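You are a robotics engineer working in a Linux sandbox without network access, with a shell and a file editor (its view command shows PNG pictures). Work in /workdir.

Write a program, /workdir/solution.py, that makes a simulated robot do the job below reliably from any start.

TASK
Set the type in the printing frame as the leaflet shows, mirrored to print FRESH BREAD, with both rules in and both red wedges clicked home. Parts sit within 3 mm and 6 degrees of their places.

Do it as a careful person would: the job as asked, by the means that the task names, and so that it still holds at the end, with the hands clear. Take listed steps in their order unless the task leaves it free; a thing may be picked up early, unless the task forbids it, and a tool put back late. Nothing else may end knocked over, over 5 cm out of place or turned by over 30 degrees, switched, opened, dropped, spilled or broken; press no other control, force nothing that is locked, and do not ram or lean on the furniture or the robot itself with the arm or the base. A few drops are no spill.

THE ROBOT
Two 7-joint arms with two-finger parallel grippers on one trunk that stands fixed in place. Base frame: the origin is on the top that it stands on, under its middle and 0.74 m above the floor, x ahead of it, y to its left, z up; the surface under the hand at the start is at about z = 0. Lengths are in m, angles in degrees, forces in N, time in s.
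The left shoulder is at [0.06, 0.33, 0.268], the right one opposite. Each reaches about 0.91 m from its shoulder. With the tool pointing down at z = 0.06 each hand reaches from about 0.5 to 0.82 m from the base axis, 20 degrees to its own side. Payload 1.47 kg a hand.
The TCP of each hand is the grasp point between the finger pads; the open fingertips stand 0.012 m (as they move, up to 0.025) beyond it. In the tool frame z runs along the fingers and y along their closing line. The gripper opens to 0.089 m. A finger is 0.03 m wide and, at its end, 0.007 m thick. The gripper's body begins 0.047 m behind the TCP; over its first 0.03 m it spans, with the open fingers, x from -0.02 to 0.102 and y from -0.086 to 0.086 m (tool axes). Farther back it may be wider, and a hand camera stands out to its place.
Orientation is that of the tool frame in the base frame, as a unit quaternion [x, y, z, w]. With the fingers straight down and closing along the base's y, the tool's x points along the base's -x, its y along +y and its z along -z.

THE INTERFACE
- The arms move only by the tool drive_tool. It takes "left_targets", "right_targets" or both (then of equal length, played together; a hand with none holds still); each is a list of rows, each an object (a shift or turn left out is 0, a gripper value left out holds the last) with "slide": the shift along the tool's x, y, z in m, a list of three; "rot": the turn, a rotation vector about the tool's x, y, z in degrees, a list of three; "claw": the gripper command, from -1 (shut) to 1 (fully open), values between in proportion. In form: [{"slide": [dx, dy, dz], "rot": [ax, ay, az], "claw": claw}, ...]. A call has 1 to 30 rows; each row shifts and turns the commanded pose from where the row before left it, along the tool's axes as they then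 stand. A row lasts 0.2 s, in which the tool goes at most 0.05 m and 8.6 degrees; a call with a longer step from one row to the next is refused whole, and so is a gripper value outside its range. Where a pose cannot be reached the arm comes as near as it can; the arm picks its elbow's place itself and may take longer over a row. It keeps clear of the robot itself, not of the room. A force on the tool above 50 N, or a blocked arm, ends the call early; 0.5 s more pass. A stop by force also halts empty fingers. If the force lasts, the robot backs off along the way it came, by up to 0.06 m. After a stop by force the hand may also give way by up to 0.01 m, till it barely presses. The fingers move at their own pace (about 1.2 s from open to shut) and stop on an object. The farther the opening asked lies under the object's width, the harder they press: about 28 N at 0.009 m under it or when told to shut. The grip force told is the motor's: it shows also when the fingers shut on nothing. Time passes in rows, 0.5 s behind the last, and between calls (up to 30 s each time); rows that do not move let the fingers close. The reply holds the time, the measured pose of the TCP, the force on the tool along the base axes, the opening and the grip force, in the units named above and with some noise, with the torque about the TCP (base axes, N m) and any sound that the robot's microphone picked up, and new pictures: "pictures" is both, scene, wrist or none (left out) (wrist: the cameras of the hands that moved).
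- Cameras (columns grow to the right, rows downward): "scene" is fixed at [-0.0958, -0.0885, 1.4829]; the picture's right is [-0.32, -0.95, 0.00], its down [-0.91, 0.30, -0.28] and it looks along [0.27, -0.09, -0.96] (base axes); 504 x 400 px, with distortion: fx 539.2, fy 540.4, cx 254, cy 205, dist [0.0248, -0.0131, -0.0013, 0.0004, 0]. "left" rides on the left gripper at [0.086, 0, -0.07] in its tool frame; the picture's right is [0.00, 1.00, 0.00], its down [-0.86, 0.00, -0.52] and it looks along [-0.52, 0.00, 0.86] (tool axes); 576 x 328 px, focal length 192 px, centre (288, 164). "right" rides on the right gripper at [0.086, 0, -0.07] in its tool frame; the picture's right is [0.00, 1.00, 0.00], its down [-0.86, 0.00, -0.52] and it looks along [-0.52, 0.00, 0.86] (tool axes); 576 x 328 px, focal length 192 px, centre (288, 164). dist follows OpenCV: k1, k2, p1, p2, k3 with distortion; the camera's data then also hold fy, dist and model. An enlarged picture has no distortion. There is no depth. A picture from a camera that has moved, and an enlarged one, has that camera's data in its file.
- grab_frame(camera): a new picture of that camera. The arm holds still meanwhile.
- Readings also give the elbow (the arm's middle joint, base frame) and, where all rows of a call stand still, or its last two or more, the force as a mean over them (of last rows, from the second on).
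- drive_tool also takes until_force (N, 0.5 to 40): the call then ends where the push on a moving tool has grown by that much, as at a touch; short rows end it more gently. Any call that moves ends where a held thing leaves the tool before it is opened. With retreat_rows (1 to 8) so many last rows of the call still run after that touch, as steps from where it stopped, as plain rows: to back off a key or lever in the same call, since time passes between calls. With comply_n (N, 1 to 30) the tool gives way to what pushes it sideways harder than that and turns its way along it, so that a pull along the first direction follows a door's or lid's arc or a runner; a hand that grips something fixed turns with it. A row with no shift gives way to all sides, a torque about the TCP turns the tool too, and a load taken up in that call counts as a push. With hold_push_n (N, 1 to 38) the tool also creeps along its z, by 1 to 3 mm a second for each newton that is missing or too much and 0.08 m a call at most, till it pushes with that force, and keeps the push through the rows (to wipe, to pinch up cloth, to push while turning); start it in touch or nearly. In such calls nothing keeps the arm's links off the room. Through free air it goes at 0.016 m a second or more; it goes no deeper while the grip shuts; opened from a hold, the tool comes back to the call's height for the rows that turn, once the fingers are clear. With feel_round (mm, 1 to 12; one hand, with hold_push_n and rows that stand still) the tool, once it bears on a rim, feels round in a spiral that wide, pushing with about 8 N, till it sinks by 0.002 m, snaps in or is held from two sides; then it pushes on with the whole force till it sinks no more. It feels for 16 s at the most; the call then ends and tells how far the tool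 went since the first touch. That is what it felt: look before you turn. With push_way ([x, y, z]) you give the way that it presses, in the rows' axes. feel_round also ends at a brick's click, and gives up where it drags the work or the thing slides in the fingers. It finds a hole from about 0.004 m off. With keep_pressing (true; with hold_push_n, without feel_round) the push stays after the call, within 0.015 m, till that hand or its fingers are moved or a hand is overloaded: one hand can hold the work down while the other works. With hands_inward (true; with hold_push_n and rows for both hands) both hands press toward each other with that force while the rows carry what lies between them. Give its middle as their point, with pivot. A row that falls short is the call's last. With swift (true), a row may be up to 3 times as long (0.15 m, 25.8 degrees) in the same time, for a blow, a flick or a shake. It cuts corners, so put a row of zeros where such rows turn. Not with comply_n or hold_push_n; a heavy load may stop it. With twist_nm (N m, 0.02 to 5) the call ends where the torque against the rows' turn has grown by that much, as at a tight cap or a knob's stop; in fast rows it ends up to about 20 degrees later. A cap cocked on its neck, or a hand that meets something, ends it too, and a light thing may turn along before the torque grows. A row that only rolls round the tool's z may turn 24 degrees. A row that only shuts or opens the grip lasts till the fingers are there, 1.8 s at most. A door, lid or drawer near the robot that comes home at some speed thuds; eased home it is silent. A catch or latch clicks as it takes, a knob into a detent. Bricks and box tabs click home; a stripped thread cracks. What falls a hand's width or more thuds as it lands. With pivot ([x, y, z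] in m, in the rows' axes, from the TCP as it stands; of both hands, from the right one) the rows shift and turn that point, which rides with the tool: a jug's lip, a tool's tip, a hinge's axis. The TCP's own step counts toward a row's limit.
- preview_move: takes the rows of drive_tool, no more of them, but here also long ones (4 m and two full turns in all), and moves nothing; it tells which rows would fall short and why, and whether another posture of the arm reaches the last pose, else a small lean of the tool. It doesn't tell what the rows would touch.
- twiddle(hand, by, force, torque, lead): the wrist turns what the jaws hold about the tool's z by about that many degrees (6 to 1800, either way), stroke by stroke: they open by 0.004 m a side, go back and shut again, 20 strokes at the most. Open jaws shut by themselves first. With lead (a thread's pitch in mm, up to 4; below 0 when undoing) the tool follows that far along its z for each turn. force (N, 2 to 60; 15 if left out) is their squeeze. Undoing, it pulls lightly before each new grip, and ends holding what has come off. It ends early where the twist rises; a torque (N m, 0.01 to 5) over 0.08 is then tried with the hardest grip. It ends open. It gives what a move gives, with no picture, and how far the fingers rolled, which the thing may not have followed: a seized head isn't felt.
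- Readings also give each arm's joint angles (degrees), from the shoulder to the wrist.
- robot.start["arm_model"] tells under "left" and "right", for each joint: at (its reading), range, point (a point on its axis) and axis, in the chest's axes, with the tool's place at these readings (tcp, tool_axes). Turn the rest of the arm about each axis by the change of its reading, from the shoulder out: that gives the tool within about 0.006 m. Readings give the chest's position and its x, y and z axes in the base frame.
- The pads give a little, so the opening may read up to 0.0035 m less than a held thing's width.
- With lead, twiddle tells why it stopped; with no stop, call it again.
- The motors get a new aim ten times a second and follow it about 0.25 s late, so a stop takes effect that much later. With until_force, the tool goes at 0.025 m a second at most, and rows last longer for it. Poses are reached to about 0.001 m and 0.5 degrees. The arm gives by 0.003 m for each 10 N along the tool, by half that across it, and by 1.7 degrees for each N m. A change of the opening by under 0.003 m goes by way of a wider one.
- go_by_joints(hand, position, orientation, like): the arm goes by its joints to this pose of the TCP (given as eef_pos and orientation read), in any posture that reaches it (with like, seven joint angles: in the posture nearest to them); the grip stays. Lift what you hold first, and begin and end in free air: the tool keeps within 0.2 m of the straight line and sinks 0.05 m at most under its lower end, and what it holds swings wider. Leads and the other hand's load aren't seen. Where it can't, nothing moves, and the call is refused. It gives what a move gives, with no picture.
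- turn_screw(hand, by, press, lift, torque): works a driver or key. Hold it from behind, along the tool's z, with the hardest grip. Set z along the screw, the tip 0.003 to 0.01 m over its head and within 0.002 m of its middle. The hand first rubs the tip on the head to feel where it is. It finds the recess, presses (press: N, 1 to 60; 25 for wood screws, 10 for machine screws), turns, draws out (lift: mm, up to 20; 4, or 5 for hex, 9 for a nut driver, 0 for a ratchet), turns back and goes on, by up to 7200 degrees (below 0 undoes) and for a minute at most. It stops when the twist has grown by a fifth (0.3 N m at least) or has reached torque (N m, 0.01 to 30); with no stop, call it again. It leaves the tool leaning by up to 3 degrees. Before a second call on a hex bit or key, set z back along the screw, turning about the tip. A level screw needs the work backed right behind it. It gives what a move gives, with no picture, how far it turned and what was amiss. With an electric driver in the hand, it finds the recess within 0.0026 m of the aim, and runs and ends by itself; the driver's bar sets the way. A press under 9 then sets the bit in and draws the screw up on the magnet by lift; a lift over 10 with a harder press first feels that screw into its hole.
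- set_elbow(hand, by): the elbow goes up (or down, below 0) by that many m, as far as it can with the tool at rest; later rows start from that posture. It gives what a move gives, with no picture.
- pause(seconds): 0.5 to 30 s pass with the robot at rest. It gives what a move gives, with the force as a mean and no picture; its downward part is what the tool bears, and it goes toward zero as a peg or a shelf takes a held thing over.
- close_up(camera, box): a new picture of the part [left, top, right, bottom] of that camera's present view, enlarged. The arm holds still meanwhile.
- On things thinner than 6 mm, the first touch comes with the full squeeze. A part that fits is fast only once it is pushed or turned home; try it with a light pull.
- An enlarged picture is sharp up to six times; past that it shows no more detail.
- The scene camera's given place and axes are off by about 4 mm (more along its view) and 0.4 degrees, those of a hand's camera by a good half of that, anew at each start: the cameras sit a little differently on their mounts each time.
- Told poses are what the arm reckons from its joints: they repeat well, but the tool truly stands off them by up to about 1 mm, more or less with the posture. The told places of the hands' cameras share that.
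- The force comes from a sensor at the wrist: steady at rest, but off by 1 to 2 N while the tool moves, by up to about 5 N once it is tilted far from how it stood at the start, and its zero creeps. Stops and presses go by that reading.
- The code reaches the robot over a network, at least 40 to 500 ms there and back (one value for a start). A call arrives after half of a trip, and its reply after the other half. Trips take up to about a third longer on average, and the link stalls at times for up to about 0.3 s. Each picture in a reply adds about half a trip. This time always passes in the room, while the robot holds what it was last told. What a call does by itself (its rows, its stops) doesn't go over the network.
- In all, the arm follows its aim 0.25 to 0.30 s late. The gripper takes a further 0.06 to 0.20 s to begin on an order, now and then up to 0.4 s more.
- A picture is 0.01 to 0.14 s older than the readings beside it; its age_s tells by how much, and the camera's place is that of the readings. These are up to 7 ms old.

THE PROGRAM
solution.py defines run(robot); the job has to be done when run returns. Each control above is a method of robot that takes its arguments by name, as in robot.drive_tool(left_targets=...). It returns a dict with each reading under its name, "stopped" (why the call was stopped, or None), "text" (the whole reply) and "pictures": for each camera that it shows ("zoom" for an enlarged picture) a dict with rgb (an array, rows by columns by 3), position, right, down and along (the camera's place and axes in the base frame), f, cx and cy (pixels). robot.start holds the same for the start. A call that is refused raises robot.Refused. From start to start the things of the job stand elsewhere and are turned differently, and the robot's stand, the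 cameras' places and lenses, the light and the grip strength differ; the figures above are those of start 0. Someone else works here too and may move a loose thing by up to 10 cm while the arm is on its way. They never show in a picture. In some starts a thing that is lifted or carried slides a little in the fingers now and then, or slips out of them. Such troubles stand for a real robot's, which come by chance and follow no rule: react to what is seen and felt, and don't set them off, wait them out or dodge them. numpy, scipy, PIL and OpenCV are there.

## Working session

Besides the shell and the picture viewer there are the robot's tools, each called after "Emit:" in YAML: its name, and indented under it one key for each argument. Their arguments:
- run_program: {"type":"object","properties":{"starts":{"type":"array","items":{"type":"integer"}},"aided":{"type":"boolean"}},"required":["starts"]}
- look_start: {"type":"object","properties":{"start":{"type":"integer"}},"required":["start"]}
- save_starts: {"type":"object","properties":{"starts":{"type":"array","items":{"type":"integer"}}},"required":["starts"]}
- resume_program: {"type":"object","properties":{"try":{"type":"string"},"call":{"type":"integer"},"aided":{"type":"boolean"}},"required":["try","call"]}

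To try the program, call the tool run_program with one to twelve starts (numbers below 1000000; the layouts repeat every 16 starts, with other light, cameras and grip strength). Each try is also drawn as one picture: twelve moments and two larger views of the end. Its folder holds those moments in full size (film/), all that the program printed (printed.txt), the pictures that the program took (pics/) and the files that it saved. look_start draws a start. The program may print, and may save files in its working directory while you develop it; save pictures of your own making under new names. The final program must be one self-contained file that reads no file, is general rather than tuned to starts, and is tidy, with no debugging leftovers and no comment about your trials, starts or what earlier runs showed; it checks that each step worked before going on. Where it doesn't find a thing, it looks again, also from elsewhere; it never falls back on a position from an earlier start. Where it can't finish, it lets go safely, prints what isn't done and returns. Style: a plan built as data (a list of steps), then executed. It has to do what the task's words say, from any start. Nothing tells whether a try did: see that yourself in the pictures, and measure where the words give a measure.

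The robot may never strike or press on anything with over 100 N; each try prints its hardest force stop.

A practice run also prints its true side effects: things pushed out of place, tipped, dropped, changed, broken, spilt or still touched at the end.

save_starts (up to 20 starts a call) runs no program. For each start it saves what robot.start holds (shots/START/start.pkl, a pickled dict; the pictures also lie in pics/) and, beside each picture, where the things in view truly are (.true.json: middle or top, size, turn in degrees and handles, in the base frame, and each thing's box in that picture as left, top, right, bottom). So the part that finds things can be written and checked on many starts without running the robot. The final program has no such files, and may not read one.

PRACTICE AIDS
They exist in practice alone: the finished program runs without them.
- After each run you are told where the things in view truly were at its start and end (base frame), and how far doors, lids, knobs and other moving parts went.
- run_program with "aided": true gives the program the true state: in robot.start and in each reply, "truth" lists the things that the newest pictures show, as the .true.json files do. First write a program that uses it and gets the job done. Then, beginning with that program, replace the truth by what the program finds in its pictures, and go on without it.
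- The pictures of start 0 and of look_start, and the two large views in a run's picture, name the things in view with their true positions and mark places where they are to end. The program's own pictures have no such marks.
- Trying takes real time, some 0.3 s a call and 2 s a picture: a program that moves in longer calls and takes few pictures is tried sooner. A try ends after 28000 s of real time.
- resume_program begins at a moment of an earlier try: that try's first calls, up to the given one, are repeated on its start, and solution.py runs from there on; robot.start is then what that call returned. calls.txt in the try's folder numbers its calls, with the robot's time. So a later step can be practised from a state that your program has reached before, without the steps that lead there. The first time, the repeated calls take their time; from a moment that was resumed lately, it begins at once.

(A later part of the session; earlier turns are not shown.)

```bash
cd /workdir/dev; cat p3_vision.py
```

```text
# ---------------------------------------------------------------- pictures


class View:
    """A picture with its camera, and the boxes that stand between the camera and the table."""

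    def __init__(self, picture, mount=np.eye(4), screens=()):
        self.rgb = np.asarray(picture['rgb'], np.float32)
        self.told = np.eye(4)
        axes = np.column_stack([picture[name] for name in ('right', 'down', 'along')])
        self.told[:3, :3] = Rotation.from_matrix(axes).as_matrix()
        self.told[:3, 3] = picture['position']
        self.camera = self.told @ mount
        self.f = picture['f']
        self.centre = np.array([picture['cx'], picture['cy']]) - 0.5
        self.screens = list(screens)

    @property
    def eye(self):
        return self.camera[:3, 3]

    def project(self, points, camera=None):
        camera = self.camera if camera is None else camera
        local = (np.asarray(points, float) - camera[:3, 3]) @ camera[:3, :3]
        return self.centre + self.f * local[..., :2] / np.maximum(local[..., 2:], 1e-3)

    def sees(self, points, others=(), margin=0.001):
        points = np.atleast_2d(points)
        pixels = self.project(points)
        inside = ((pixels > 2) & (pixels < np.array(self.rgb.shape[1::-1]) - 3)).all(1)
        return inside & ~hidden(self.eye, points, self.screens + list(others), margin)

    def pixel_size(self, point):
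        return float(np.linalg.norm(point - self.eye)) / self.f

    def sample(self, image, pixels):
        pixels = pixels.astype(np.float32)
        return cv2.remap(image, pixels[..., 0], pixels[..., 1], cv2.INTER_LINEAR,
                         borderMode=cv2.BORDER_REPLICATE)

    def flatten(self, pose, half, step):
        """The colours on the xy plane of a pose (rows along its y), and the points they stand for."""
        xs, ys = (np.arange(-round(h / step), round(h / step) + 1) * step for h in half)
        points = carry(pose, np.stack(np.broadcast_arrays(xs[None], ys[:, None], 0.0), -1))
        blur = max(0.3, 0.4 * step / self.pixel_size(pose[:3, 3]))
        return self.sample(cv2.GaussianBlur(self.rgb, (0, 0), blur), self.project(points)), points


def warmth(rgb):
    return (rgb[..., 0] - rgb[..., 2]) / (rgb[..., 0] + rgb[..., 2] + 30)


def redness(rgb):
    red, green, blue = np.moveaxis(np.log(rgb + 10), -1, 0)
    return red - green - np.maximum(green - blue, 0)


def yellowness(rgb):
    red, green, blue = np.moveaxis(np.log(rgb + 10), -1, 0)
    return green - blue - 2 * np.abs(red - green)


# ---------------------------------------------------------------- fitting outlines


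@dataclass
class Edges:
    """Points on a model's edges. A mix of the colours falls across each, going `outward`."""
    points: np.ndarray
    ways: np.ndarray
    outward: np.ndarray
    mix: np.ndarray

    def __getitem__(self, keep):
        return Edges(self.points[keep], self.ways[keep], self.outward[keep], self.mix[keep])

    def __add__(self, other):
        return Edges(*(np.vstack([a, b]) for a, b in zip(vars(self).values(), vars(other).values())))


def edges_of(points, ways, outward, mix):
    return Edges(points, ways, outward, np.tile(np.array(mix, float), (len(points), 1)))


WOOD_MIX, RED_MIX, GREY_MIX, YELLOW_MIX = (1, 0, -0.9), (0.7, -1.4, 0.7), (0.33, 0.34, 0.33), (0.2, 0.2, -0.3)


@lru_cache(None)
def ink_loops(kind):
    if kind == 'rule':
        return [centred(*STRIPE)]
    return [np.array([pair.split(',') for pair in loop.split()], float) * 1e-4
            for loop in GLYPHS[kind].split('|')]


@lru_cache(None)
def ink_map(kind):
    image = np.zeros((240, 900), np.uint8)
    cv2.fillPoly(image, [np.round((loop / 2e-4 + [450, 120]) * 16).astype(np.int32)
                         for loop in ink_loops(kind)], 1, shift=4)
    return image


def inked(kind, points):
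    columns = np.clip(np.round(points[..., 0] / 2e-4 + 450).astype(int), 0, 899)
    rows = np.clip(np.round(points[..., 1] / 2e-4 + 120).astype(int), 0, 239)
    return ink_map(kind)[rows, columns] > 0


def at_height(eye, points, z):
    """Where the rays from the eye through the points cross the height z."""
    return eye + (points - eye) * ((z - eye[2]) / (points[..., 2:] - eye[2]))


def behind_ink(kind, eye, points):
    """Whether the rays from the eye through these points meet the raised ink."""
    return np.any([inked(kind, at_height(eye, points, SIZES[kind][2] + z)) for z in np.linspace(0, RELIEF, 3)], 0)


def shows_wood(kind, eye, points):
    """Whether the rays from the eye through these points end on the bare top of the body."""
    width, depth, height = SIZES[kind]
    on_top = (np.abs(at_height(eye, points, height)[..., :2]) < [width / 2, depth / 2]).all(-1)
    return on_top & ~behind_ink(kind, eye, points)


def silhouette(tips, eye, mix):
    """The outline of the convex body with these corners, as seen from the eye."""
    middle = tips.mean(0)
    ahead = unit(middle - eye)
    across = unit(np.cross(ahead, [0.3, 0.5, 0.1]))
    flat = (tips - eye) @ np.array([across, np.cross(ahead, across)]).T / ((tips - eye) @ ahead)[:, None]
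    hull = tips[cv2.convexHull(flat.astype(np.float32), returnPoints=False)[:, 0]]
    points, ways = [], []
    for a, b in zip(hull, np.roll(hull, -1, 0)):
        count = min(40, int(np.linalg.norm(np.cross(b - a, ahead)) / 0.0015))
        points += [a + (b - a) * (i + 1) / (count + 1) for i in range(count)]
        ways += [unit(b - a)] * count
    points, ways = np.array(points), np.array(ways)
    outward = unit(np.cross(ways, points - eye))
    outward *= np.sign(((points - middle) * outward).sum(1))[:, None]
    return edges_of(points, ways, outward, mix)


@lru_cache(None)
def body_corners(kind):
    width, depth, height = SIZES[kind]
    if kind == 'wedge':
        section = [(WEDGE_FOOT[0], 0), (width, WEDGE_FOOT[1]), (width, height - BEVEL), (width - 2 * BEVEL, height)]
    else:
        section = [(width, 0), (width, height)]
    return np.array([[sx * w / 2, sy * depth / 2, z] for w, z in section for sx in (-1, 1) for sy in (-1, 1)])


@lru_cache(None)
def ink_outline(kind):
    spacing, least = (0.003, 6) if kind == 'rule' else (0.0018, 1)
    return along_loops(ink_loops(kind), SIZES[kind][2], spacing, least)


def type_edges(kind, eye):
    """The border of the wood of a letter or rule, as seen from the eye."""
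    points, ways, normals = ink_outline(kind)
    turned_away = ((eye - points) * normals).sum(1) < 0
    ink = edges_of(points + np.outer(turned_away, [0, 0, RELIEF]), ways, -normals, WOOD_MIX)
    body = silhouette(body_corners(kind), eye, WOOD_MIX)
    return (ink[shows_wood(kind, eye, ink.points - 0.0004 * ink.outward)
                & shows_wood(kind, eye, ink.points - 0.001 * ink.outward)]
            + body[~behind_ink(kind, eye, body.points) & ~behind_ink(kind, eye, body.points - 0.0007 * body.outward)])


def wedge_edges(kind, eye):
    return silhouette(body_corners(kind), eye, RED_MIX)


@lru_cache(None)
def frame_outlines():
    width, depth, top = FRAME_SIZE
    pockets = [rectangle(*pocket)[::-1] for pocket in POCKETS.values()]
    return (edges_of(*along_loops(pockets, top, 0.003), GREY_MIX),
            edges_of(*along_loops([centred(width, depth)[::-1]], top - FRAME_BEVEL[1], 0.003), GREY_MIX),
            edges_of(*along_loops([rectangle(*FRAME_MARK)], top, 0.002), YELLOW_MIX))


def frame_edges(_, eye):
    """The rims of the pockets, the outer rim where the table shows beyond it, and the yellow mark."""
    rims, outer, mark = frame_outlines()
    rim_slope, outer_slope = (((eye - e.points) * e.outward).sum(1) / (eye[2] - FRAME_SIZE[2]) for e in (rims, outer))
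    tops, walls = rims[rim_slope < 0.08], rims[rim_slope > 0.2]
    tops.points -= FRAME_BEVEL[0] * tops.outward
    walls.points[:, 2] -= FRAME_BEVEL[1]
    return tops + walls + outer[(outer_slope > 0.1) & (outer_slope < 1.3)] + mark


def visible_edges(view, kind, pose, others=()):
    model = {'wedge': wedge_edges, 'frame': frame_edges}.get(kind, type_edges)
    edges = model(kind, carry(inverse(pose), view.eye))
    return edges[view.sees(carry(pose, edges.points), others, 0.002 if kind == 'frame' else -0.0005)]


def trace(view, edges, pose, reach):
    """Looks across each edge for its step: the pixels found, their normals and the steps' heights."""
    pixels = view.project(carry(pose, edges.points))
    ways = unit(view.project(carry(pose, edges.points + 1e-4 * edges.ways)) - pixels)
    beyond = view.project(carry(pose, edges.points + 1e-4 * edges.outward)) - pixels
    normals = ways[:, ::-1] * [1, -1]
    normals *= np.sign((normals * beyond).sum(1) + 1e-12)[:, None]
    size = view.pixel_size(pose[:3, 3])
    span = max(2.0, reach / size)
    across = np.arange(-np.ceil(span) - 2, np.ceil(span) + 2.1, 0.5)
    lengthwise = np.linspace(-1, 1, 5) * max(1.0, 0.0006 / size)
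    grid = (pixels[:, None, None] + across[:, None, None] * normals[:, None, None]
            + lengthwise[:, None] * ways[:, None, None])
    colours = view.sample(view.rgb, grid.reshape(len(pixels), -1, 2)).reshape(*grid.shape[:3], 3).mean(2)
    profiles = cv2.GaussianBlur((colours * edges.mix[:, None]).sum(2), (7, 1), 1.0)
    falls, across = profiles[:, :-4] - profiles[:, 4:], across[2:-2]
    peaks = (falls[:, 1:-1] >= falls[:, :-2]) & (falls[:, 1:-1] >= falls[:, 2:])
    best = 1 + (peaks * falls[:, 1:-1] * np.exp(-0.5 * (across[1:-1] / span) ** 2)).argmax(1)
    low, top, high = (falls[np.arange(len(best)), best + i] for i in (-1, 0, 1))
    fine = np.clip(0.5 * (high - low) / np.maximum(2 * top - low - high, 1e-6), -1, 1)
    return pixels + (across[best] + 0.5 * fine)[:, None] * normals, normals, top


def fit(view, kind, guess, freedom, reaches=(0.003, 0.002, 0.001, 0.0007), others=(), start=np.eye(4)):
    """Moves a model from its guess until its edges lie on the picture's.

    freedom tells how far the guess may be off: three shifts and three turns along its own axes.
    Returns the pose, and the share of its edges that the picture bears out, in their weaker direction.
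    """
    spread = np.r_[freedom[:3], np.radians(freedom[3:]), 0.0001]
    state, support = np.r_[offset_of(start), 0.0], 0.0      # the last entry is how far edges seem to bleed
    for reach in reaches:
        pose = guess @ nudge(state)
        edges = visible_edges(view, kind, pose, others)
        if len(edges.points) < 16:
            return pose, 0.0
        found, normals, heights = trace(view, edges, pose, reach)
        size = view.pixel_size(pose[:3, 3])
        trust = np.clip(heights / max(8, 0.4 * np.median(heights)), 0, 1)

        def misses(s):
            pixels = view.project(carry(guess @ nudge(s), edges.points))
            return ((pixels - found) * normals).sum(1) * size + s[6]

        for _ in range(4):
            miss = misses(state)
            slopes = np.column_stack([(misses(state + d) - miss) / 1e-6 for d in np.eye(7) * 1e-6])
            weights = trust / (1 + (miss / max(0.3 * reach, 0.4 * size)) ** 2) / max(0.0003, size) ** 2
            normal = slopes.T @ (slopes * weights[:, None]) + np.diag(spread ** -2)
            state = state - np.linalg.solve(normal, slopes.T @ (weights * miss) + state / spread ** 2)
        borne_out = (np.abs(misses(state)) < max(0.0005, 0.8 * size)) & (trust > 0.375)
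        runs, upright = np.abs(edges.ways).argmax(1), np.abs(pose[2, :3]).argmax()
        support = min(borne_out[runs == axis].sum() / max(8, (runs == axis).sum()) for axis in {0, 1, 2} - {upright})
    return guess @ nudge(state), float(support)


def best_fit(view, kind, guess, freedom, shifts, pitches=(0,), **options):
    """Fits a part from starts that are shifted along its row and rocked, until one is convincing."""
    middle, best = pose_of((0, 0, 0.015)), (guess, -1.0)
    for pitch, x in product(pitches, shifts):
        start = middle @ pose_of((x, 0, 0), pitch=pitch) @ inverse(middle)
        pose, support = fit(view, kind, guess, freedom, start=start, **options)
        if support > best[1] + 0.1:
            best = (pose, support)
        if best[1] > 0.88:
            break
    return best


def likeness(view, kind, pose):
    """How well the colours on top of a letter or rule agree with its ink, from -1 to 1."""
    width, depth, height = SIZES[kind]
    rgb, points = view.flatten(pose @ pose_of((0, 0, height)), (width / 2 - 0.001, depth / 2 - 0.001), 0.0005)
    seen = view.sees(points.reshape(-1, 3), margin=-0.0005)
    wood = shows_wood(kind, carry(inverse(pose), view.eye), carry(inverse(pose), points))
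    wood = cv2.GaussianBlur(wood.astype(np.float32), (0, 0), 1.0).ravel()[seen]
    if seen.mean() < 0.6 or wood.std() < 0.05:
        return 0.0
    return float(np.nan_to_num(np.corrcoef(wood, (rgb[..., 0] - 0.7 * rgb[..., 2]).ravel()[seen])[0, 1]))


# ---------------------------------------------------------------- finding things

RESTING = (0.01, 0.01, 0.004, 4, 4, 10)
SHIFTS = (0, -0.004, 0.004, -0.008, 0.008, -0.012, 0.012)


@lru_cache(None)
def templates(step):
    """Small top views of every letter and of a stretch of rule, all the way round."""
    side = int(0.05 / step) | 1
    ticks = (np.arange(4 * side) - (4 * side - 1) / 2) * step / 4
    plane = np.stack(np.broadcast_arrays(ticks[None], ticks[:, None], 0.0), -1)
    names, masks, shades = [], [], []
    for kind in [*GLYPHS, 'rule']:
        half = np.minimum(np.array(SIZES[kind][:2]) / 2, 0.024)
        for yaw in np.arange(0, 180, step * 2500) if kind == 'rule' else np.arange(0, 360, step * 5000):
            points = carry(pose_of(yaw=-yaw), plane)
            mask, wood = (cv2.resize(layer.astype(np.float32), (side, side), interpolation=cv2.INTER_AREA)
                          for layer in ((np.abs(points[..., :2]) < half).all(-1), ~inked(kind, points)))
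            shade = wood - np.average(wood, weights=mask)
            names.append((kind, yaw))
            masks.append(mask.ravel() / mask.sum())
            shades.append((mask * shade).ravel() / np.sqrt(mask.sum() * (mask * shade ** 2).sum()))
    return side, names, np.array(masks).T, np.array(shades).T


def correlate(rgb, wanted, step):
    """How well each template fits at each wanted pixel of a top view."""
    side, _, masks, shades = templates(step)
    padded = np.pad(warmth(rgb), side // 2, mode='edge')
    patches = np.lib.stride_tricks.sliding_window_view(padded, (side, side))[wanted].reshape(-1, side * side)
    return patches @ shades / np.sqrt(np.maximum(patches ** 2 @ masks - (patches @ masks) ** 2, 0) + 0.03 ** 2)


def match_type(view, spot, reach=0.015):
    """The likeliest letters or rule near a spot, as (score, kind, pose), best first."""
    step = 0.0015
    rgb, points = view.flatten(pose_of(spot + [0, 0, 0.0215]), (reach + 0.026,) * 2, step)
    wanted = np.linalg.norm(points[..., :2] - spot[:2], axis=-1) < reach
    scores = correlate(rgb, wanted, step)
    best = {}
    for index in np.argsort(-scores.max(0))[:60]:
        kind, yaw = templates(step)[1][index]
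        x, y, _ = points[wanted][scores[:, index].argmax()]
        best.setdefault(kind, (float(scores[:, index].max()), kind, pose_of((x, y, spot[2]), yaw)))
    return list(best.values())


def read_letter(view, matches):
    """Fits the best matches both ways up; returns the best (likeness, kind, pose, support)."""
    readings = []
    for score, kind, guess in matches[:3]:
        if kind != 'rule' and score > max(0.4, matches[0][0] - 0.15):
            for flip in (0, 180) if kind in 'SH' else (0,):
                pose, support = fit(view, kind, guess @ pose_of(yaw=flip), RESTING)
                readings.append((likeness(view, kind, pose), kind, pose, support))
    return max(readings, key=lambda reading: reading[0], default=(0.0, None, None, 0.0))


def blobs(mask, points, least, step):
    """The level rectangles round the patches of a mask, as (middle, length, width, yaw), largest first."""
    count, labels, stats, _ = cv2.connectedComponentsWithStats(mask.astype(np.uint8))
    result = []
    for label in 1 + np.argsort(-stats[1:, cv2.CC_STAT_AREA]):
        if stats[label, cv2.CC_STAT_AREA] * step ** 2 >= least:
            middle, (a, b), yaw = cv2.minAreaRect(points[labels == label][:, :2].astype(np.float32) * 1000)
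            result.append((np.array(middle) / 1000, max(a, b) / 1000, min(a, b) / 1000, yaw + 90 * (b > a)))
    return result


def top_view(view, middle, half, step, z):
    """The picture laid flat at a height: colours, their places, and which of them are in sight."""
    rgb, points = view.flatten(pose_of((middle[0], middle[1], z)), half, step)
    return rgb, points, view.sees(points.reshape(-1, 3), margin=0.002).reshape(points.shape[:2])


def spots_in(view, middle, half):
    """Places that look like a wedge ('wedge') or like a letter or rule ('type'), the clearest first."""
    step = 0.0025
    rgb, points, seen = top_view(view, middle, np.add(half, 0.03), step, 0.0235)
    warm = warmth(rgb)
    busy = cv2.blur(np.abs(warm - cv2.blur(warm, (5, 5))), (7, 7)) > 0.01
    wanted = busy & (cv2.erode(seen.astype(np.uint8), np.ones((11, 11), np.uint8), borderValue=0) > 0)
    scores = np.zeros(wanted.shape, np.float32)
    scores[wanted] = correlate(rgb, wanted, step).max(1, initial=0)
    peaks = (scores >= cv2.dilate(scores, np.ones((15, 15), np.uint8))) & (scores > 0.55)
    return ([('wedge', np.r_[blob[0], 0.0235]) for blob in blobs((redness(rgb) > 0.36) & seen, points, 4e-4, step)]
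            + [('type', point) for point in points[peaks][np.argsort(-scores[peaks])]])


def read_wedge(view, spot):
    """The wedge near a spot, as (pose, support), or None."""
    step = 0.0007
    rgb, points, seen = top_view(view, spot, (0.06, 0.06), step, spot[2] + 0.013)
    patches = [blob for blob in blobs((redness(rgb) > 0.36) & seen, points, 4e-4, step)
               if distance(blob[0], spot) < 0.025 and blob[1] < 0.075]
    if not patches:
        return None
    middle, _, _, yaw = patches[0]
    fits = [fit(view, 'wedge', pose_of((*middle, spot[2]), yaw + turn), (0.01, 0.01, 0.003, 2, 2, 30),
                (0.008, 0.005, 0.003, 0.002, 0.001)) for turn in range(0, 180, 30)]
    return max(fits, key=lambda result: result[1])


def read_rule(view, stretch):
    """Follows a stretch of rule to both its ends; returns (likeness, pose, support)."""
    length, width, height = SIZES['rule']
    step = 0.001
    rgb, points = view.flatten(stretch @ pose_of((0, 0, height + 0.002)), (length + 0.01, 0.025), step)
    seen = view.sees(points.reshape(-1, 3)).reshape(points.shape[:2])
    shade = rgb[..., 0] - 0.7 * rgb[..., 2]
    best = (-np.inf, stretch)
    for yaw in np.arange(-5, 5.1, 1.0):
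        turn = cv2.getRotationMatrix2D((shade.shape[1] // 2, shade.shape[0] // 2), yaw, 1)
        image, known = (cv2.warpAffine(a, turn, shade.shape[::-1]) for a in (shade, seen.astype(np.float32)))
        sides = np.roll(image, 4, 0), np.roll(image, -4, 0)
        stripe = np.clip(np.maximum(*sides) * 0.3 + np.minimum(*sides) * 0.7 - image, -10, 25) * known
        sums = cv2.blur(stripe, (int(STRIPE[0] / step), 1), borderType=cv2.BORDER_CONSTANT)
        row, column = np.unravel_index(sums[18:-18].argmax(), sums[18:-18].shape)
        if sums[row + 18, column] > best[0]:
            shift = (np.array([column, row + 18]) - np.array(shade.shape[::-1]) // 2) * step
            best = (sums[row + 18, column], stretch @ pose_of(yaw=yaw) @ pose_of((*shift, 0)))
    pose, support = best_fit(view, 'rule', best[1], (0.01, 0.01, 0.004, 2, 3, 5), SHIFTS)
    return likeness(view, 'rule', pose), pose, support


def marks_in(view):
    """Yellow patches of about the size of the frame's mark."""
    step = 0.001
    rgb, points, seen = top_view(view, view.eye, (0.4, 0.4), step, FRAME_SIZE[2])
    return [(middle, yaw) for middle, length, width, yaw in blobs((yellowness(rgb) > 0.4) & seen, points, 1.2e-4, step)
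            if 0.03 < length < 0.052 and width < 0.018]


def read_frame(view, middle, yaw):
    """The frame that a yellow mark belongs to, as (pose, support)."""
    behind = pose_of((0, -np.mean(FRAME_MARK[2:]), 0))
    fits = [fit(view, 'frame', pose_of((*middle, 0), yaw + turn) @ behind, (0.01, 0.01, 0.003, 0.3, 0.3, 5),
                (0.006, 0.005, 0.003, 0.002, 0.001)) for turn in (-3, 3, 177, 183)]
    return max(fits, key=lambda result: result[1])


def read_leaflet(view, frame):
    """The middle of the leaflet's foot, where pale paper meets the table behind the frame."""
    step, best = 0.002, (-np.inf, None)
    for yaw in np.arange(-12, 12.1, 1.5):
        area = frame @ pose_of((0, 0.26, 0), yaw)
        rgb, points = view.flatten(area, (0.36, 0.12), step)
        seen = view.sees(points.reshape(-1, 3)).reshape(points.shape[:2])
        pale = np.log(rgb[..., 0] + 10) - 2 * np.maximum(warmth(rgb) - 0.2, 0)
        rise = np.clip(pale[4:] - pale[:-4], -0.25, 0.25) - 0.1
        sums = cv2.blur(rise * (seen[4:] & seen[:-4]), (int(LEAFLET[0] / step), 3), borderType=cv2.BORDER_CONSTANT)
        row, column = np.unravel_index(sums.argmax(), sums.shape)
        if sums[row, column] > best[0]:
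            best = (float(sums[row, column]), pose_of((*points[row + 2, column, :2], 0), yaw_of(area)))
    return best
```

```bash
cd /workdir/dev; cat p4_arm.py p5_table.py
```

```text
# ---------------------------------------------------------------- the arms

DOWN = np.diag([-1.0, 1.0, -1.0, 1.0])      # the tool pointing down, closing along y
WIDEST = 0.0888
BEARING, RADIUS, HEIGHT, TWIST = range(4)   # the first entries of a stance; three of lean follow


class Trouble(Exception):
    """Something did not go as it should, maybe leaving a part astray about some spot."""

    def __init__(self, message, spot=None):
        super().__init__(message)
        self.spot = spot


class Lost(Trouble):
    """A part is nowhere to be seen."""


def gap_between(a, b):
    """How far two poses lie apart, in m and in degrees."""
    step = offset_of(inverse(a) @ b)
    return float(np.linalg.norm(step[:3])), float(np.degrees(np.linalg.norm(step[3:])))


def rows_along(poses, stride, turn=8.0):
    """The rows of drive_tool that lead straight from each pose to the next."""
    rows = []
    for a, b in zip(poses, poses[1:]):
        length, angle = gap_between(a, b)
        count = int(max(1, np.ceil(length / stride), np.ceil(angle / turn)))
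        between = [nudge(offset_of(inverse(a) @ b) * i / count) for i in range(count + 1)]
        steps = [offset_of(inverse(p) @ q) for p, q in zip(between, between[1:])]
        rows += [{'slide': step[:3].tolist(), 'rot': np.degrees(step[3:]).tolist()} for step in steps]
    return rows


class Arm:
    """One arm with its readings, its moves and its camera."""

    def __init__(self, robot, side):
        self.robot, self.side = robot, side
        self.sign = 1 if side == 'left' else -1
        self.shoulder = np.array(robot.start['arm_model'][side]['point'][0][:2])
        self.clicked = False        # whether a click was heard since this was last cleared
        self.note(robot.start)
        self.plain = robot.start['pictures'][side]
        self.camera = inverse(self.tool) @ View(self.plain).told
        self.size = np.array(self.plain['rgb'].shape[1::-1])
        self.mount = np.eye(4)      # how the camera sits off its told place
        self.load = None            # the part in the fingers, with its pose in the tool frame

    def note(self, reply):
        self.reply = reply
        self.tool = pose_of(reply[self.side + '_eef_pos'])
        self.tool[:3, :3] = Rotation.from_quat(reply[self.side + '_orientation']).as_matrix()
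        self.opening = reply[self.side + '_grip_width']
        self.clicked |= any(line.startswith('heard') and ('snap' in line or 'click' in line)
                            for line in reply.get('text', '').splitlines())
        joints = reply[self.side + '_joint angles']
        self.roll = self.sign * joints[6]
        self.swivel = abs(joints[2])        # how far the elbow has wandered out of the arm's upright plane

    def stance(self, tool=None):
        """A tool pose as bearing and radius from the shoulder, height, twist against the bearing, and lean."""
        near = self.roll if tool is None else 0.0
        tool = self.tool if tool is None else tool
        x, y = tool[:2, 3] - self.shoulder
        bearing, yaw = np.degrees(np.arctan2(y, x)), yaw_of(tool)
        lean = offset_of(inverse(pose_of(yaw=yaw) @ DOWN) @ tool)[3:]
        return np.r_[bearing, np.hypot(x, y), tool[2, 3], near + wrap(yaw - bearing - 180 - near), np.degrees(lean)]

    def tool_at(self, stance):
        bearing, radius, height, twist, *lean = stance
        spot = carry(pose_of((*self.shoulder, height), bearing), (radius, 0, 0))
        return pose_of(spot, bearing + 180 + twist) @ DOWN @ nudge(np.r_[0, 0, 0, np.radians(lean)])

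    def swing(self, stances):
        """The tool poses on the way through some stances, the first left out; closer together with a load."""
        stride, turn = (0.025, 6.0) if self.load else (0.04, 7.5)
        poses = []
        for a, b in zip(stances, stances[1:]):
            change = b - a
            length = np.linalg.norm([np.radians(change[BEARING]) * max(a[RADIUS], b[RADIUS]), *change[1:3]])
            angle = np.linalg.norm([change[BEARING] + change[TWIST], *change[4:]])
            count = int(np.ceil(max(length / stride, angle / turn, abs(change[TWIST]) / (1.5 * turn))))
            poses += [self.tool_at(a + change * (i + 1) / count) for i in range(count)]
        return poses

    def drive(self, rows, **options):
        """Plays rows; tells whether they ran to their end."""
        for first in range(0, len(rows), 30):
            self.note(self.robot.drive_tool(**{self.side + '_targets': rows[first:first + 30]}, **options))
            if self.reply['stopped']:
                return False
        return True

    def follow(self, poses, stride=0.048, **options):
        return self.drive(rows_along([self.tool, *poses], stride), **options)

    def rise(self, height):
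        self.follow([shifted(self.tool, (0, 0, height))], 0.008)

    def settle(self, tool, slack=(0.001, 0.001, 0.001, 0.6), tries=3):
        """Works off what the joints' play leaves of the way to a pose, along the tool's x, y, z and in turn."""
        limits = np.r_[slack[:3], np.radians([0.6, 0.6, slack[3]])]
        for _ in range(tries):
            error = offset_of(inverse(self.tool) @ tool)
            if (np.abs(error) <= limits).all():
                break
            self.follow([self.tool @ nudge(np.where(np.abs(error) > 0.6 * limits, 0.7 * error, 0))], 0.004)

    def reaches(self, poses):
        """Whether the arm could go through these poses from where it is."""
        keep = np.unique(np.linspace(0, len(poses) - 1, 30).round().astype(int))
        rows = rows_along([self.tool] + [poses[i] for i in keep], 4.0, 180.0)
        try:
            return 'short' not in self.robot.preview_move(**{self.side + '_targets': rows})['text']
        except self.robot.Refused:
            return False

    def straighten(self):
        """Brings the elbow back over the line from the shoulder to the hand, which stays where it is."""
        bearing, _, _, twist = self.stance()[:4]
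        try:
            self.note(self.robot.go_by_joints(
                hand=self.side, position=self.tool[:3, 3].tolist(),
                orientation=Rotation.from_matrix(self.tool[:3, :3]).as_quat().tolist(),
                like=[-self.sign * bearing, -20, 0, 115, 0, 90, self.sign * twist]))
        except self.robot.Refused:
            pass        # the arm can go on working as it stands

    def open_to(self, opening):
        self.drive([{'claw': float(np.clip(2 * opening / WIDEST - 1, -1, 1))}])

    def boxes(self, tool, opening):
        """The room that the gripper, its load and the forearm take."""
        wrist = carry(tool, (0, 0, -0.25))
        x, y = self.shoulder - wrist[:2]
        forearm = box(pose_of(wrist, np.degrees(np.arctan2(y, x))), (-0.04, -0.06, -0.045), (0.3, 0.06, 0.05))
        load = [part_box(self.load.kind, tool @ self.load.pose)] if self.load else []
        return gripper_boxes(tool, opening) + load, forearm

    def outlook(self, screens=()):
        """The camera's present view, for working out where things will show."""
        view = View(self.plain, screens=gripper_boxes(self.tool, self.opening)[:-1] + list(screens))
        view.camera = self.tool @ self.camera @ self.mount
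        return view

    def enlarge(self, window, screens=()):
        reply = self.robot.close_up(camera=self.side, box=[int(round(edge)) for edge in window])
        return View(reply['pictures']['zoom'], self.mount, self.outlook(screens).screens)

    def look(self, points, screens=()):
        """An enlarged picture of the part of the camera's view that holds these points."""
        pixels = np.clip(self.outlook().project(points), 0, self.size)
        span = self.size * np.clip((np.ptp(pixels, axis=0) / self.size).max(), 1 / 6, 1)
        low = np.clip((pixels.min(0) + pixels.max(0) - span) / 2, 0, self.size - span)
        return self.enlarge(np.r_[low, low + span], screens)


# ---------------------------------------------------------------- the table


@dataclass(eq=False)
class Part:
    kind: str
    pose: np.ndarray

    @property
    def box(self):
        return part_box(self.kind, self.pose)


@dataclass(frozen=True)
class Place:
    """Where a part belongs: its pocket, and how far to the right of the frame's middle."""
    kind: str
    pocket: str
    x: float

    def __str__(self):
        return f'the {self.kind} in the {self.pocket.replace("rule", "slot")}'

    def pose(self, frame):
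        return frame @ pose_of((self.x, np.mean(POCKETS[self.pocket][2:]), FRAME_FLOOR))


def column(middle, radius, low, high):
    """Boxes that make up a round column."""
    half = np.array([0.95, 0.39]) * radius
    return [box(pose_of((*middle, 0), yaw), (*-half, low), (*half, high)) for yaw in (0, 45, 90, 135)]


def around(spot, reach, height=0.03):
    return corners(box(pose_of((spot[0], spot[1], 0)), (-reach, -reach, 0), (reach, reach, height)))


class Table:
    """What is known of the things on the table."""

    def __init__(self, shoulders):
        self.frame = self.leaflet = None
        self.loose, self.set = [], {}
        self.views = []
        self.top = box(np.eye(4), (-1, -1.5, -0.05), (1.5, 1.5, -0.001))
        self.stands = column((0, 0), 0.05, 0, 0.06) + [box(np.eye(4), (-0.11, -0.03, 0.06), (0.07, 0.03, 0.11))]
        for shoulder in shoulders:
            self.stands += column(shoulder, 0.065, 0, 0.33)

    def tall(self):
        return self.stands + ([] if self.leaflet is None else [leaflet_box(self.leaflet)])

    def low(self, but=None):
        parts = [part.box for part in (*self.loose, *self.set.values()) if part is not but]
        return parts + [self.top] + ([] if self.frame is None else [frame_box(self.frame)])

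    def note(self, kind, pose):
        """Enters a part that was seen, in place of what was thought to lie there."""
        part = Part(kind, pose)
        if clearance([part.box], [other.box for other in self.set.values()]) < -0.007:
            return None
        self.loose = [other for other in self.loose if clearance([other.box], [part.box]) > -0.005] + [part]
        return part

    def forget(self, spot):
        """Drops the loose parts about a spot where something went wrong."""
        self.loose = [part for part in self.loose if clearance([part.box], column(spot[:2], 0.04, 0, 0.05)) > 0]

    def lying(self, kind):
        return [part for part in self.loose if part.kind == kind]

    def on_frame(self, spot):
        return bool((np.abs(carry(inverse(self.frame), (*spot[:2], 0))[:2]) < np.array(FRAME_SIZE[:2]) / 2).all())

    def known(self, eye, point):
        """Whether the ray from the eye through a point meets the middle of a part that is known."""
        for part in (*self.loose, *self.set.values()):
            middle, half = part.box
            hit = at_height(eye, point, middle[2, 3] + 0.005)
            if (np.abs(carry(inverse(middle), hit)) < np.maximum(half - 0.004, 0.009)).all():
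                return True
        return False

    def bare(self, pose, half):
        """Whether the latest picture that shows this patch of the table shows nothing on it."""
        for view in self.views[::-1]:
            if view.sees(carry(pose, np.c_[centred(*(2 * np.array(half))), np.zeros(4)])).all():
                rgb, points = view.flatten(pose, half, 0.002)
                if view.sees(points.reshape(-1, 3)).all():
                    shade = cv2.GaussianBlur(np.log(rgb + 10), (0, 0), 1.0)
                    steps = max(np.abs(shade[3:] - shade[:-3]).max(), np.abs(shade[:, 3:] - shade[:, :-3]).max())
                    return steps < 0.12
        return False


def calibrate(sightings, frame):
    """How a camera sits on its mount and where the frame stands, from (told camera, frame as seen) pairs."""
    def poses(state):
        return nudge(state[:6]), frame @ nudge(np.r_[state[6:8], 0, 0, 0, state[8]])

    def misses(state):
        mount, pose = poses(state)
        errors = [offset_of(inverse(pose) @ told @ mount @ seen) / [5e-4, 5e-4, 3e-4, 0.004, 0.004, 0.001]
                  for told, seen in sightings]
        return np.concatenate([*errors, state[:3] / 0.0025, state[3:6] / 0.004])

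    return poses(least_squares(misses, np.zeros(9), x_scale=1e-3, loss='soft_l1', f_scale=2).x)
```

```bash
cd /workdir/dev; sed -n 1,300p p6_job.py
```

```text
# ---------------------------------------------------------------- the job

HIGH = 0.32         # a height of the TCP that clears everything
HOVER = 0.045       # how far short of a grasp the hand stops to look
SPARE = 0.011       # how much wider than a part the fingers open
TIPPING = -30       # the tool's lean for taking a part that it is to turn up by a right angle
PARK = (55, 0.36, HIGH)

# Where the hands look from, round by round: bearing toward their own side, radius and height.
LOOKOUTS = [[(-50, 0.38, HIGH), (0, 0.36, HIGH), (50, 0.36, HIGH)],
            [(-25, 0.26, HIGH), (25, 0.26, HIGH)],
            [(-70, 0.28, HIGH), (-25, 0.48, HIGH), (25, 0.48, HIGH), (80, 0.30, HIGH)]]


def behind(tool, height):
    """The tool drawn back along the fingers until it stands that much higher."""
    return tool @ pose_of((0, 0, height / tool[2, 2]))


def raised(pose, height):
    return shifted(pose, (0, 0, height))


def carrying_height(kind):
    """Low, so that a part that slips has no long fall, yet clear of the set type even if it sags."""
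    return 0.039 + 0.06 * SIZES[kind][0]


@dataclass(frozen=True)
class Hold:
    """A way to grip a part that lies on some face: the tool's turn against it, and its lean."""
    kind: str
    face: str
    turn: int
    pitch: int

    @property
    def width(self):
        return laid(self.kind, self.face)[1][1 if self.turn % 180 == 0 else 0]

    @property
    def tool(self):
        """The tool's pose in the part's frame. The fingers keep clear of the neighbour on its right."""
        pose, (width, _, height) = laid(self.kind, self.face)
        depth = 0.007 - 0.006 * abs(np.sin(np.radians(self.pitch)))
        if self.pitch == TIPPING:
            tip = carry(pose, (0, 0, 0.0125))
        elif self.face == 'foot':
            tip = (min(0.0, width / 2 - 0.0165) if self.turn % 180 == 0 else 0.0, 0, SIZES[self.kind][2] - depth)
        else:
            tip = (0, 0, height - depth)
        return (inverse(pose) @ pose_of(tip, self.turn) @ DOWN @ pose_of(pitch=self.pitch)
                @ pose_of((0, 0, -fingertip(self.width))))


@dataclass(frozen=True, eq=False)
class Move:
    """An arm takes a part from one pose to another."""
    strain: float
    arm: Arm
    part: Part
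    hold: Hold
    start: np.ndarray
    end: np.ndarray = None


def easiest_first(moves):
    return sorted((move for move in moves if move.strain < np.inf), key=lambda move: move.strain)


class Job:
    def __init__(self, robot, places):
        self.places = places
        self.arms = [Arm(robot, side) for side in ('left', 'right')]
        self.table = Table([arm.shoulder for arm in self.arms])

    # ------------------------------------------------------------ getting about

    def room(self, arm, tools, opening, but=None):
        """The least gaps that the arm leaves to the tall things and to the low ones, in any of these tool poses."""
        hands, forearms = zip(*(arm.boxes(tool, opening) for tool in tools))
        leaflet = [] if self.table.leaflet is None else [leaflet_box(self.table.leaflet)]
        return np.array([min(clearance(sum(hands, []), self.table.tall()), clearance(forearms, leaflet)),
                         clearance(sum(hands, []), self.table.low(but))])

    def route(self, arm, tool, beyond=()):
        """Tool poses that lead, as low as may be, clear of everything to a pose, within reach of those beyond."""
        start, goal = arm.stance(), arm.stance(tool)
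        needed = np.minimum((0.015, 0.006), self.room(arm, [arm.tool, tool], arm.opening) - 0.002)
        level = max(start[HEIGHT], goal[HEIGHT])
        groups = [] if self.table.leaflet is None else [[[start, goal]]]
        for height in [level] + [h for h in (0.13, 0.2, HIGH) if h > level] if groups else [HIGH]:
            groups.append([[start, np.r_[start[BEARING], radius or start[RADIUS], height, first[TWIST:]],
                            np.r_[goal[BEARING], radius or goal[RADIUS], height, second[TWIST:]], goal]
                           for radius in (None, 0.36, 0.28, 0.21)
                           for first, second in ((start, goal), (start, start), (goal, goal))])
        for ways in groups:
            clear = (poses for poses in (arm.swing(way) or [tool] for way in ways)
                     if (self.room(arm, poses, arm.opening) >= needed).all())
            poses = next(clear, None)
            if poses is not None and arm.reaches([*poses, *beyond]):
                return poses
        return None

    def go(self, arm, tool):
        """Takes a hand to a pose, if there is a way."""
        poses = self.route(arm, tool)
        if poses is None:
            return False
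        ran = arm.follow(poses)
        self.check_load(arm)
        if not ran or gap_between(arm.tool, tool)[0] > 0.01:
            raise Trouble(f'the {arm.side} hand was stopped on its way')
        return True

    def travel(self, arm, tool):
        self.make_way(arm)
        if not self.go(arm, tool):
            raise Trouble(f'the {arm.side} hand finds no clear way')

    def visit(self, stops):
        """Takes the open hands to one (arm, tool pose) after another, leaving out those without a way."""
        for arm, tool in stops:
            self.make_way(arm)
            if self.go(arm, tool):
                if arm.opening < WIDEST - 0.005:
                    arm.open_to(WIDEST)
                yield arm

    def lookout(self, arm, bearing, radius, height):
        return arm.tool_at([arm.sign * bearing, radius, height, 0, 0, 15, 0])

    def park(self, arm):
        spot = self.lookout(arm, *PARK)
        if distance(arm.tool, spot) > 0.02 and not self.go(arm, spot):
            raise Trouble(f'the {arm.side} hand cannot get out of the way')
        if arm.swivel > 30:
            arm.straighten()

    def make_way(self, arm):
        """Parks the other arm."""
        self.park(self.arms[arm is self.arms[0]])

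    def inmost_first(self):
        return sorted(self.arms, key=lambda arm: arm.sign * arm.tool[1, 3])

    def clear_hands(self):
        for arm in self.inmost_first()[::-1]:
            self.park(arm)

    def strain(self, arm, tool, opening, but=None):
        """How awkward a tool pose is for the arm; infinite where it is out of the question."""
        stance, wrist = arm.stance(tool), distance(carry(tool, (0, 0, -0.25)), arm.shoulder)
        across = -arm.sign * stance[BEARING]
        if (abs(stance[TWIST]) > 165 or tool[2, 2] > -0.4 or not 0.175 < wrist < 0.71
                or (across > 76 and wrist > 0.42) or self.room(arm, [tool], opening, but).min() < -0.0005):
            return np.inf
        tight = 0.02 - clearance(gripper_boxes(tool, opening), self.table.tall())
        return ((stance[TWIST] / 150) ** 2 + np.linalg.norm(stance[4:]) / 8 + 100 * max(0, tight)
                + 40 * max(0, 0.22 - wrist) + 20 * max(0, wrist - 0.62) + max(0, across - 68) / 4)

    def viewpoints(self, arms, target):
        """Easy poses from which a hand's camera looks at a target, one to a side, as (arm, tool pose)."""
        stops = []
        for arm, turn in product(arms, (0, 90, 180, 270)):
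            options = []
            for pitch, height in product((0, 20), (0.22, 0.26, 0.32)):
                tool = pose_of(yaw=yaw_of(target) + turn) @ DOWN @ pose_of(pitch=pitch)
                camera = tool @ arm.camera
                ray = camera[:3, 2] - 0.12 * camera[:3, 1]
                tool[:3, 3] = target[:3, 3] + ray * (height / ray[2]) - camera[:3, 3]
                if self.room(arm, [tool], WIDEST).min() > 0.02:
                    options.append((self.strain(arm, tool, WIDEST) + 10 * height, arm, tool))
            stops += sorted(options, key=lambda option: option[0])[:1]
        return [(arm, tool) for cost, arm, tool in sorted(stops, key=lambda stop: stop[0]) if cost < np.inf]

    # ------------------------------------------------------------ finding things

    def find_frame(self):
        """Finds the frame by its yellow mark, and the leaflet behind it."""
        frames, views = [], []
        for lookout in sum(LOOKOUTS, []):
            for arm in self.visit((arm, self.lookout(arm, *lookout)) for arm in self.arms):
                views.append(arm.enlarge(np.r_[0, 0, arm.size], self.table.tall()))
                frames += [read_frame(views[-1], *mark) for mark in marks_in(views[-1])]
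            pose, support = max(frames, key=lambda reading: reading[1], default=(None, 0.0))
            if support > 0.6:
                self.table.frame = pose_of((*pose[:2, 3], 0), yaw_of(pose))
                score, foot = max((read_leaflet(view, self.table.frame) for view in views), key=lambda r: r[0])
                if score > 0.05:
                    self.table.leaflet = foot
                    return
        raise Trouble('the frame or the leaflet is nowhere to be seen')

    def calibrate(self, arm):
        """Learns how the hand's camera sits, by looking at the frame from all sides."""
        frame, sightings = self.table.frame, []
        for _ in self.visit(sorted(self.viewpoints([arm], frame), key=lambda stop: arm.stance(stop[1])[TWIST])):
            view = arm.look(corners(frame_box(frame)), self.table.tall())
            fits = [fit(view, 'frame', frame @ pose_of((x, 0, 0)), (0.01, 0.01, 0.005, 0.5, 0.5, 2),
                        (0.006, 0.004, 0.002, 0.001, 0.001)) for x in (-0.006, 0, 0.006)]
            pose, support = max(fits, key=lambda result: result[1])
            if support > 0.55:
                sightings.append((view.told, inverse(view.camera) @ pose))
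        if not sightings:
            raise Trouble(f'the {arm.side} camera gets no good look at the frame')
        arm.mount, self.table.frame = calibrate(sightings, frame)

    def missing(self):
        """The kinds of which too few are known to fill the empty places."""
        wanted = [place.kind for place in self.places if place not in self.table.set]
        return [kind for kind in sorted(set(wanted)) if len(self.table.lying(kind)) < wanted.count(kind)]

    def identify(self, arm, sort, spot):
        """Takes a close look at a spot of the ground, and enters the part that lies there."""
        screens = self.table.tall()
        view = arm.look(around(spot, 0.04), screens)
        if sort == 'wedge':
            pose, support = read_wedge(view, spot) or (None, 0.0)
            return self.table.note('wedge', pose) if support > 0.55 else None
        matches = match_type(view, spot)
        like, kind, pose, support = read_letter(view, matches)
        stretch = next((pose for score, kind, pose in matches[:2] if kind == 'rule' and score > 0.5), None)
        if like < 0.8 and stretch is not None:
            view = arm.look(corners(box(stretch, (-0.16, -0.02, 0), (0.16, 0.02, 0.03))), screens)
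            kind, (like, pose, support) = 'rule', read_rule(view, stretch)
        return self.table.note(kind, pose) if like > 0.8 and support > 0.4 else None

    def scan(self, arm, cells, thorough=False):
        """Looks over the cells of the table that are in sight, window by window; returns the others."""
        view = arm.outlook(self.table.tall())
        patches = cells[:, None] + np.c_[centred(0.056, 0.056), np.zeros(4)]
        pixels = view.project(patches)
        usable = (view.sees(patches.reshape(-1, 3)).reshape(-1, 4).all(1)
                  & (np.linalg.norm(cells[:, :2] - view.eye[:2], axis=1) < 1.1 * view.eye[2]))
        span = arm.size * np.clip(0.14 / view.eye[2], 1 / 3, 1)
        lows = np.array(list(product(np.linspace(0, 1, 13), repeat=2))) * (arm.size - span)
        within = usable & ((pixels.min(1) > lows[:, None]) & (pixels.max(1) < lows[:, None] + span)).all(2)
        unseen = np.ones(len(cells), bool)
        while (thorough or self.missing()) and (within & unseen).sum(1).max() >= min(6, 1 + unseen.sum() // 60):
            best = (within & unseen).sum(1).argmax()
            view = arm.enlarge(np.r_[lows[best], lows[best] + span], self.table.tall())
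            self.table.views.append(view)
            low, high = cells[within[best], :2].min(0), cells[within[best], :2].max(0)
            spots = spots_in(view, (low + high) / 2, (high - low) / 2 + 0.02)
            for sort, point in islice((spot for spot in spots if not self.table.known(view.eye, spot[1])), 8):
                ground = 0.014 if self.table.on_frame(point) else 0.002
                self.identify(arm, sort, at_height(view.eye, point, ground + 0.0215) - [0, 0, 0.0215])
            unseen &= ~within[best]
        return cells[unseen]

    def find_parts(self, near=None):
        """Looks from one place after another until no part is missing, first about the spot near."""
        grid = np.array(list(product(np.arange(0, 0.7, 0.025), np.arange(-0.85, 0.86, 0.025), [0.022])))
        reach = np.min([np.linalg.norm(grid[:, :2] - arm.shoulder, axis=1) for arm in self.arms], 0)
        grid = grid[(reach > 0.09) & (reach < 0.62)]
        if near is not None:
            self.table.forget(near)
            for arm in islice(self.visit(self.viewpoints(self.arms, pose_of((*near[:2], 0)))), 4):
                self.scan(arm, grid[np.linalg.norm(grid[:, :2] - near[:2], axis=1) < 0.14], thorough=True)
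                if not self.missing():
                    return
        for aside in (0, 10):
            cells = grid
            stops = [(arm, self.lookout(arm, bearing + aside, radius, height))
                     for group in LOOKOUTS for arm in self.inmost_first() for bearing, radius, height in group]
            for arm in self.visit(stop for stop in stops if self.missing()
                                  and any(distance(cell, stop[1]) < 0.3 for cell in cells)):
                cells = self.scan(arm, cells)
        if self.missing():
            raise Lost('not found: ' + ', '.join(self.missing()))

    # ------------------------------------------------------------ choosing a way

    def grasps(self, part, turns, pitches):
        """The ways to grip a part and nothing else, as moves without an end."""
        moves = []
        for spin in (0, 180) if part.kind in ('rule', 'wedge') else (0,):
            pose = levelled(part.kind, part.pose) @ pose_of(yaw=spin)
            for arm, turn, pitch in product(self.arms, turns, pitches):
                hold = Hold(part.kind, face_of(pose), turn, pitch)
                if hold.width < 0.06 and self.fingers_fit(part, hold, pose):
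                    strain = self.strain(arm, pose @ hold.tool, hold.width + SPARE, part)
                    moves.append(Move(strain, arm, part, hold, pose))
        return easiest_first(moves)

    def fingers_fit(self, part, hold, pose):
        """Whether the fingers can go round a part and close on it without touching anything else."""
        fingers = [finger for spare in (-0.004, SPARE) for finger in finger_boxes(pose @ hold.tool, hold.width + spare)]
        return clearance(fingers, self.table.low(part)) > -0.001

    def moves(self, grasps, end):
        """The grasps that can also put their part at the end."""
        return easiest_first(
            replace(move, end=end, strain=move.strain + self.strain(move.arm, end @ move.hold.tool,
                                                                    move.hold.width + 0.006, move.part))
            for move in grasps)
```

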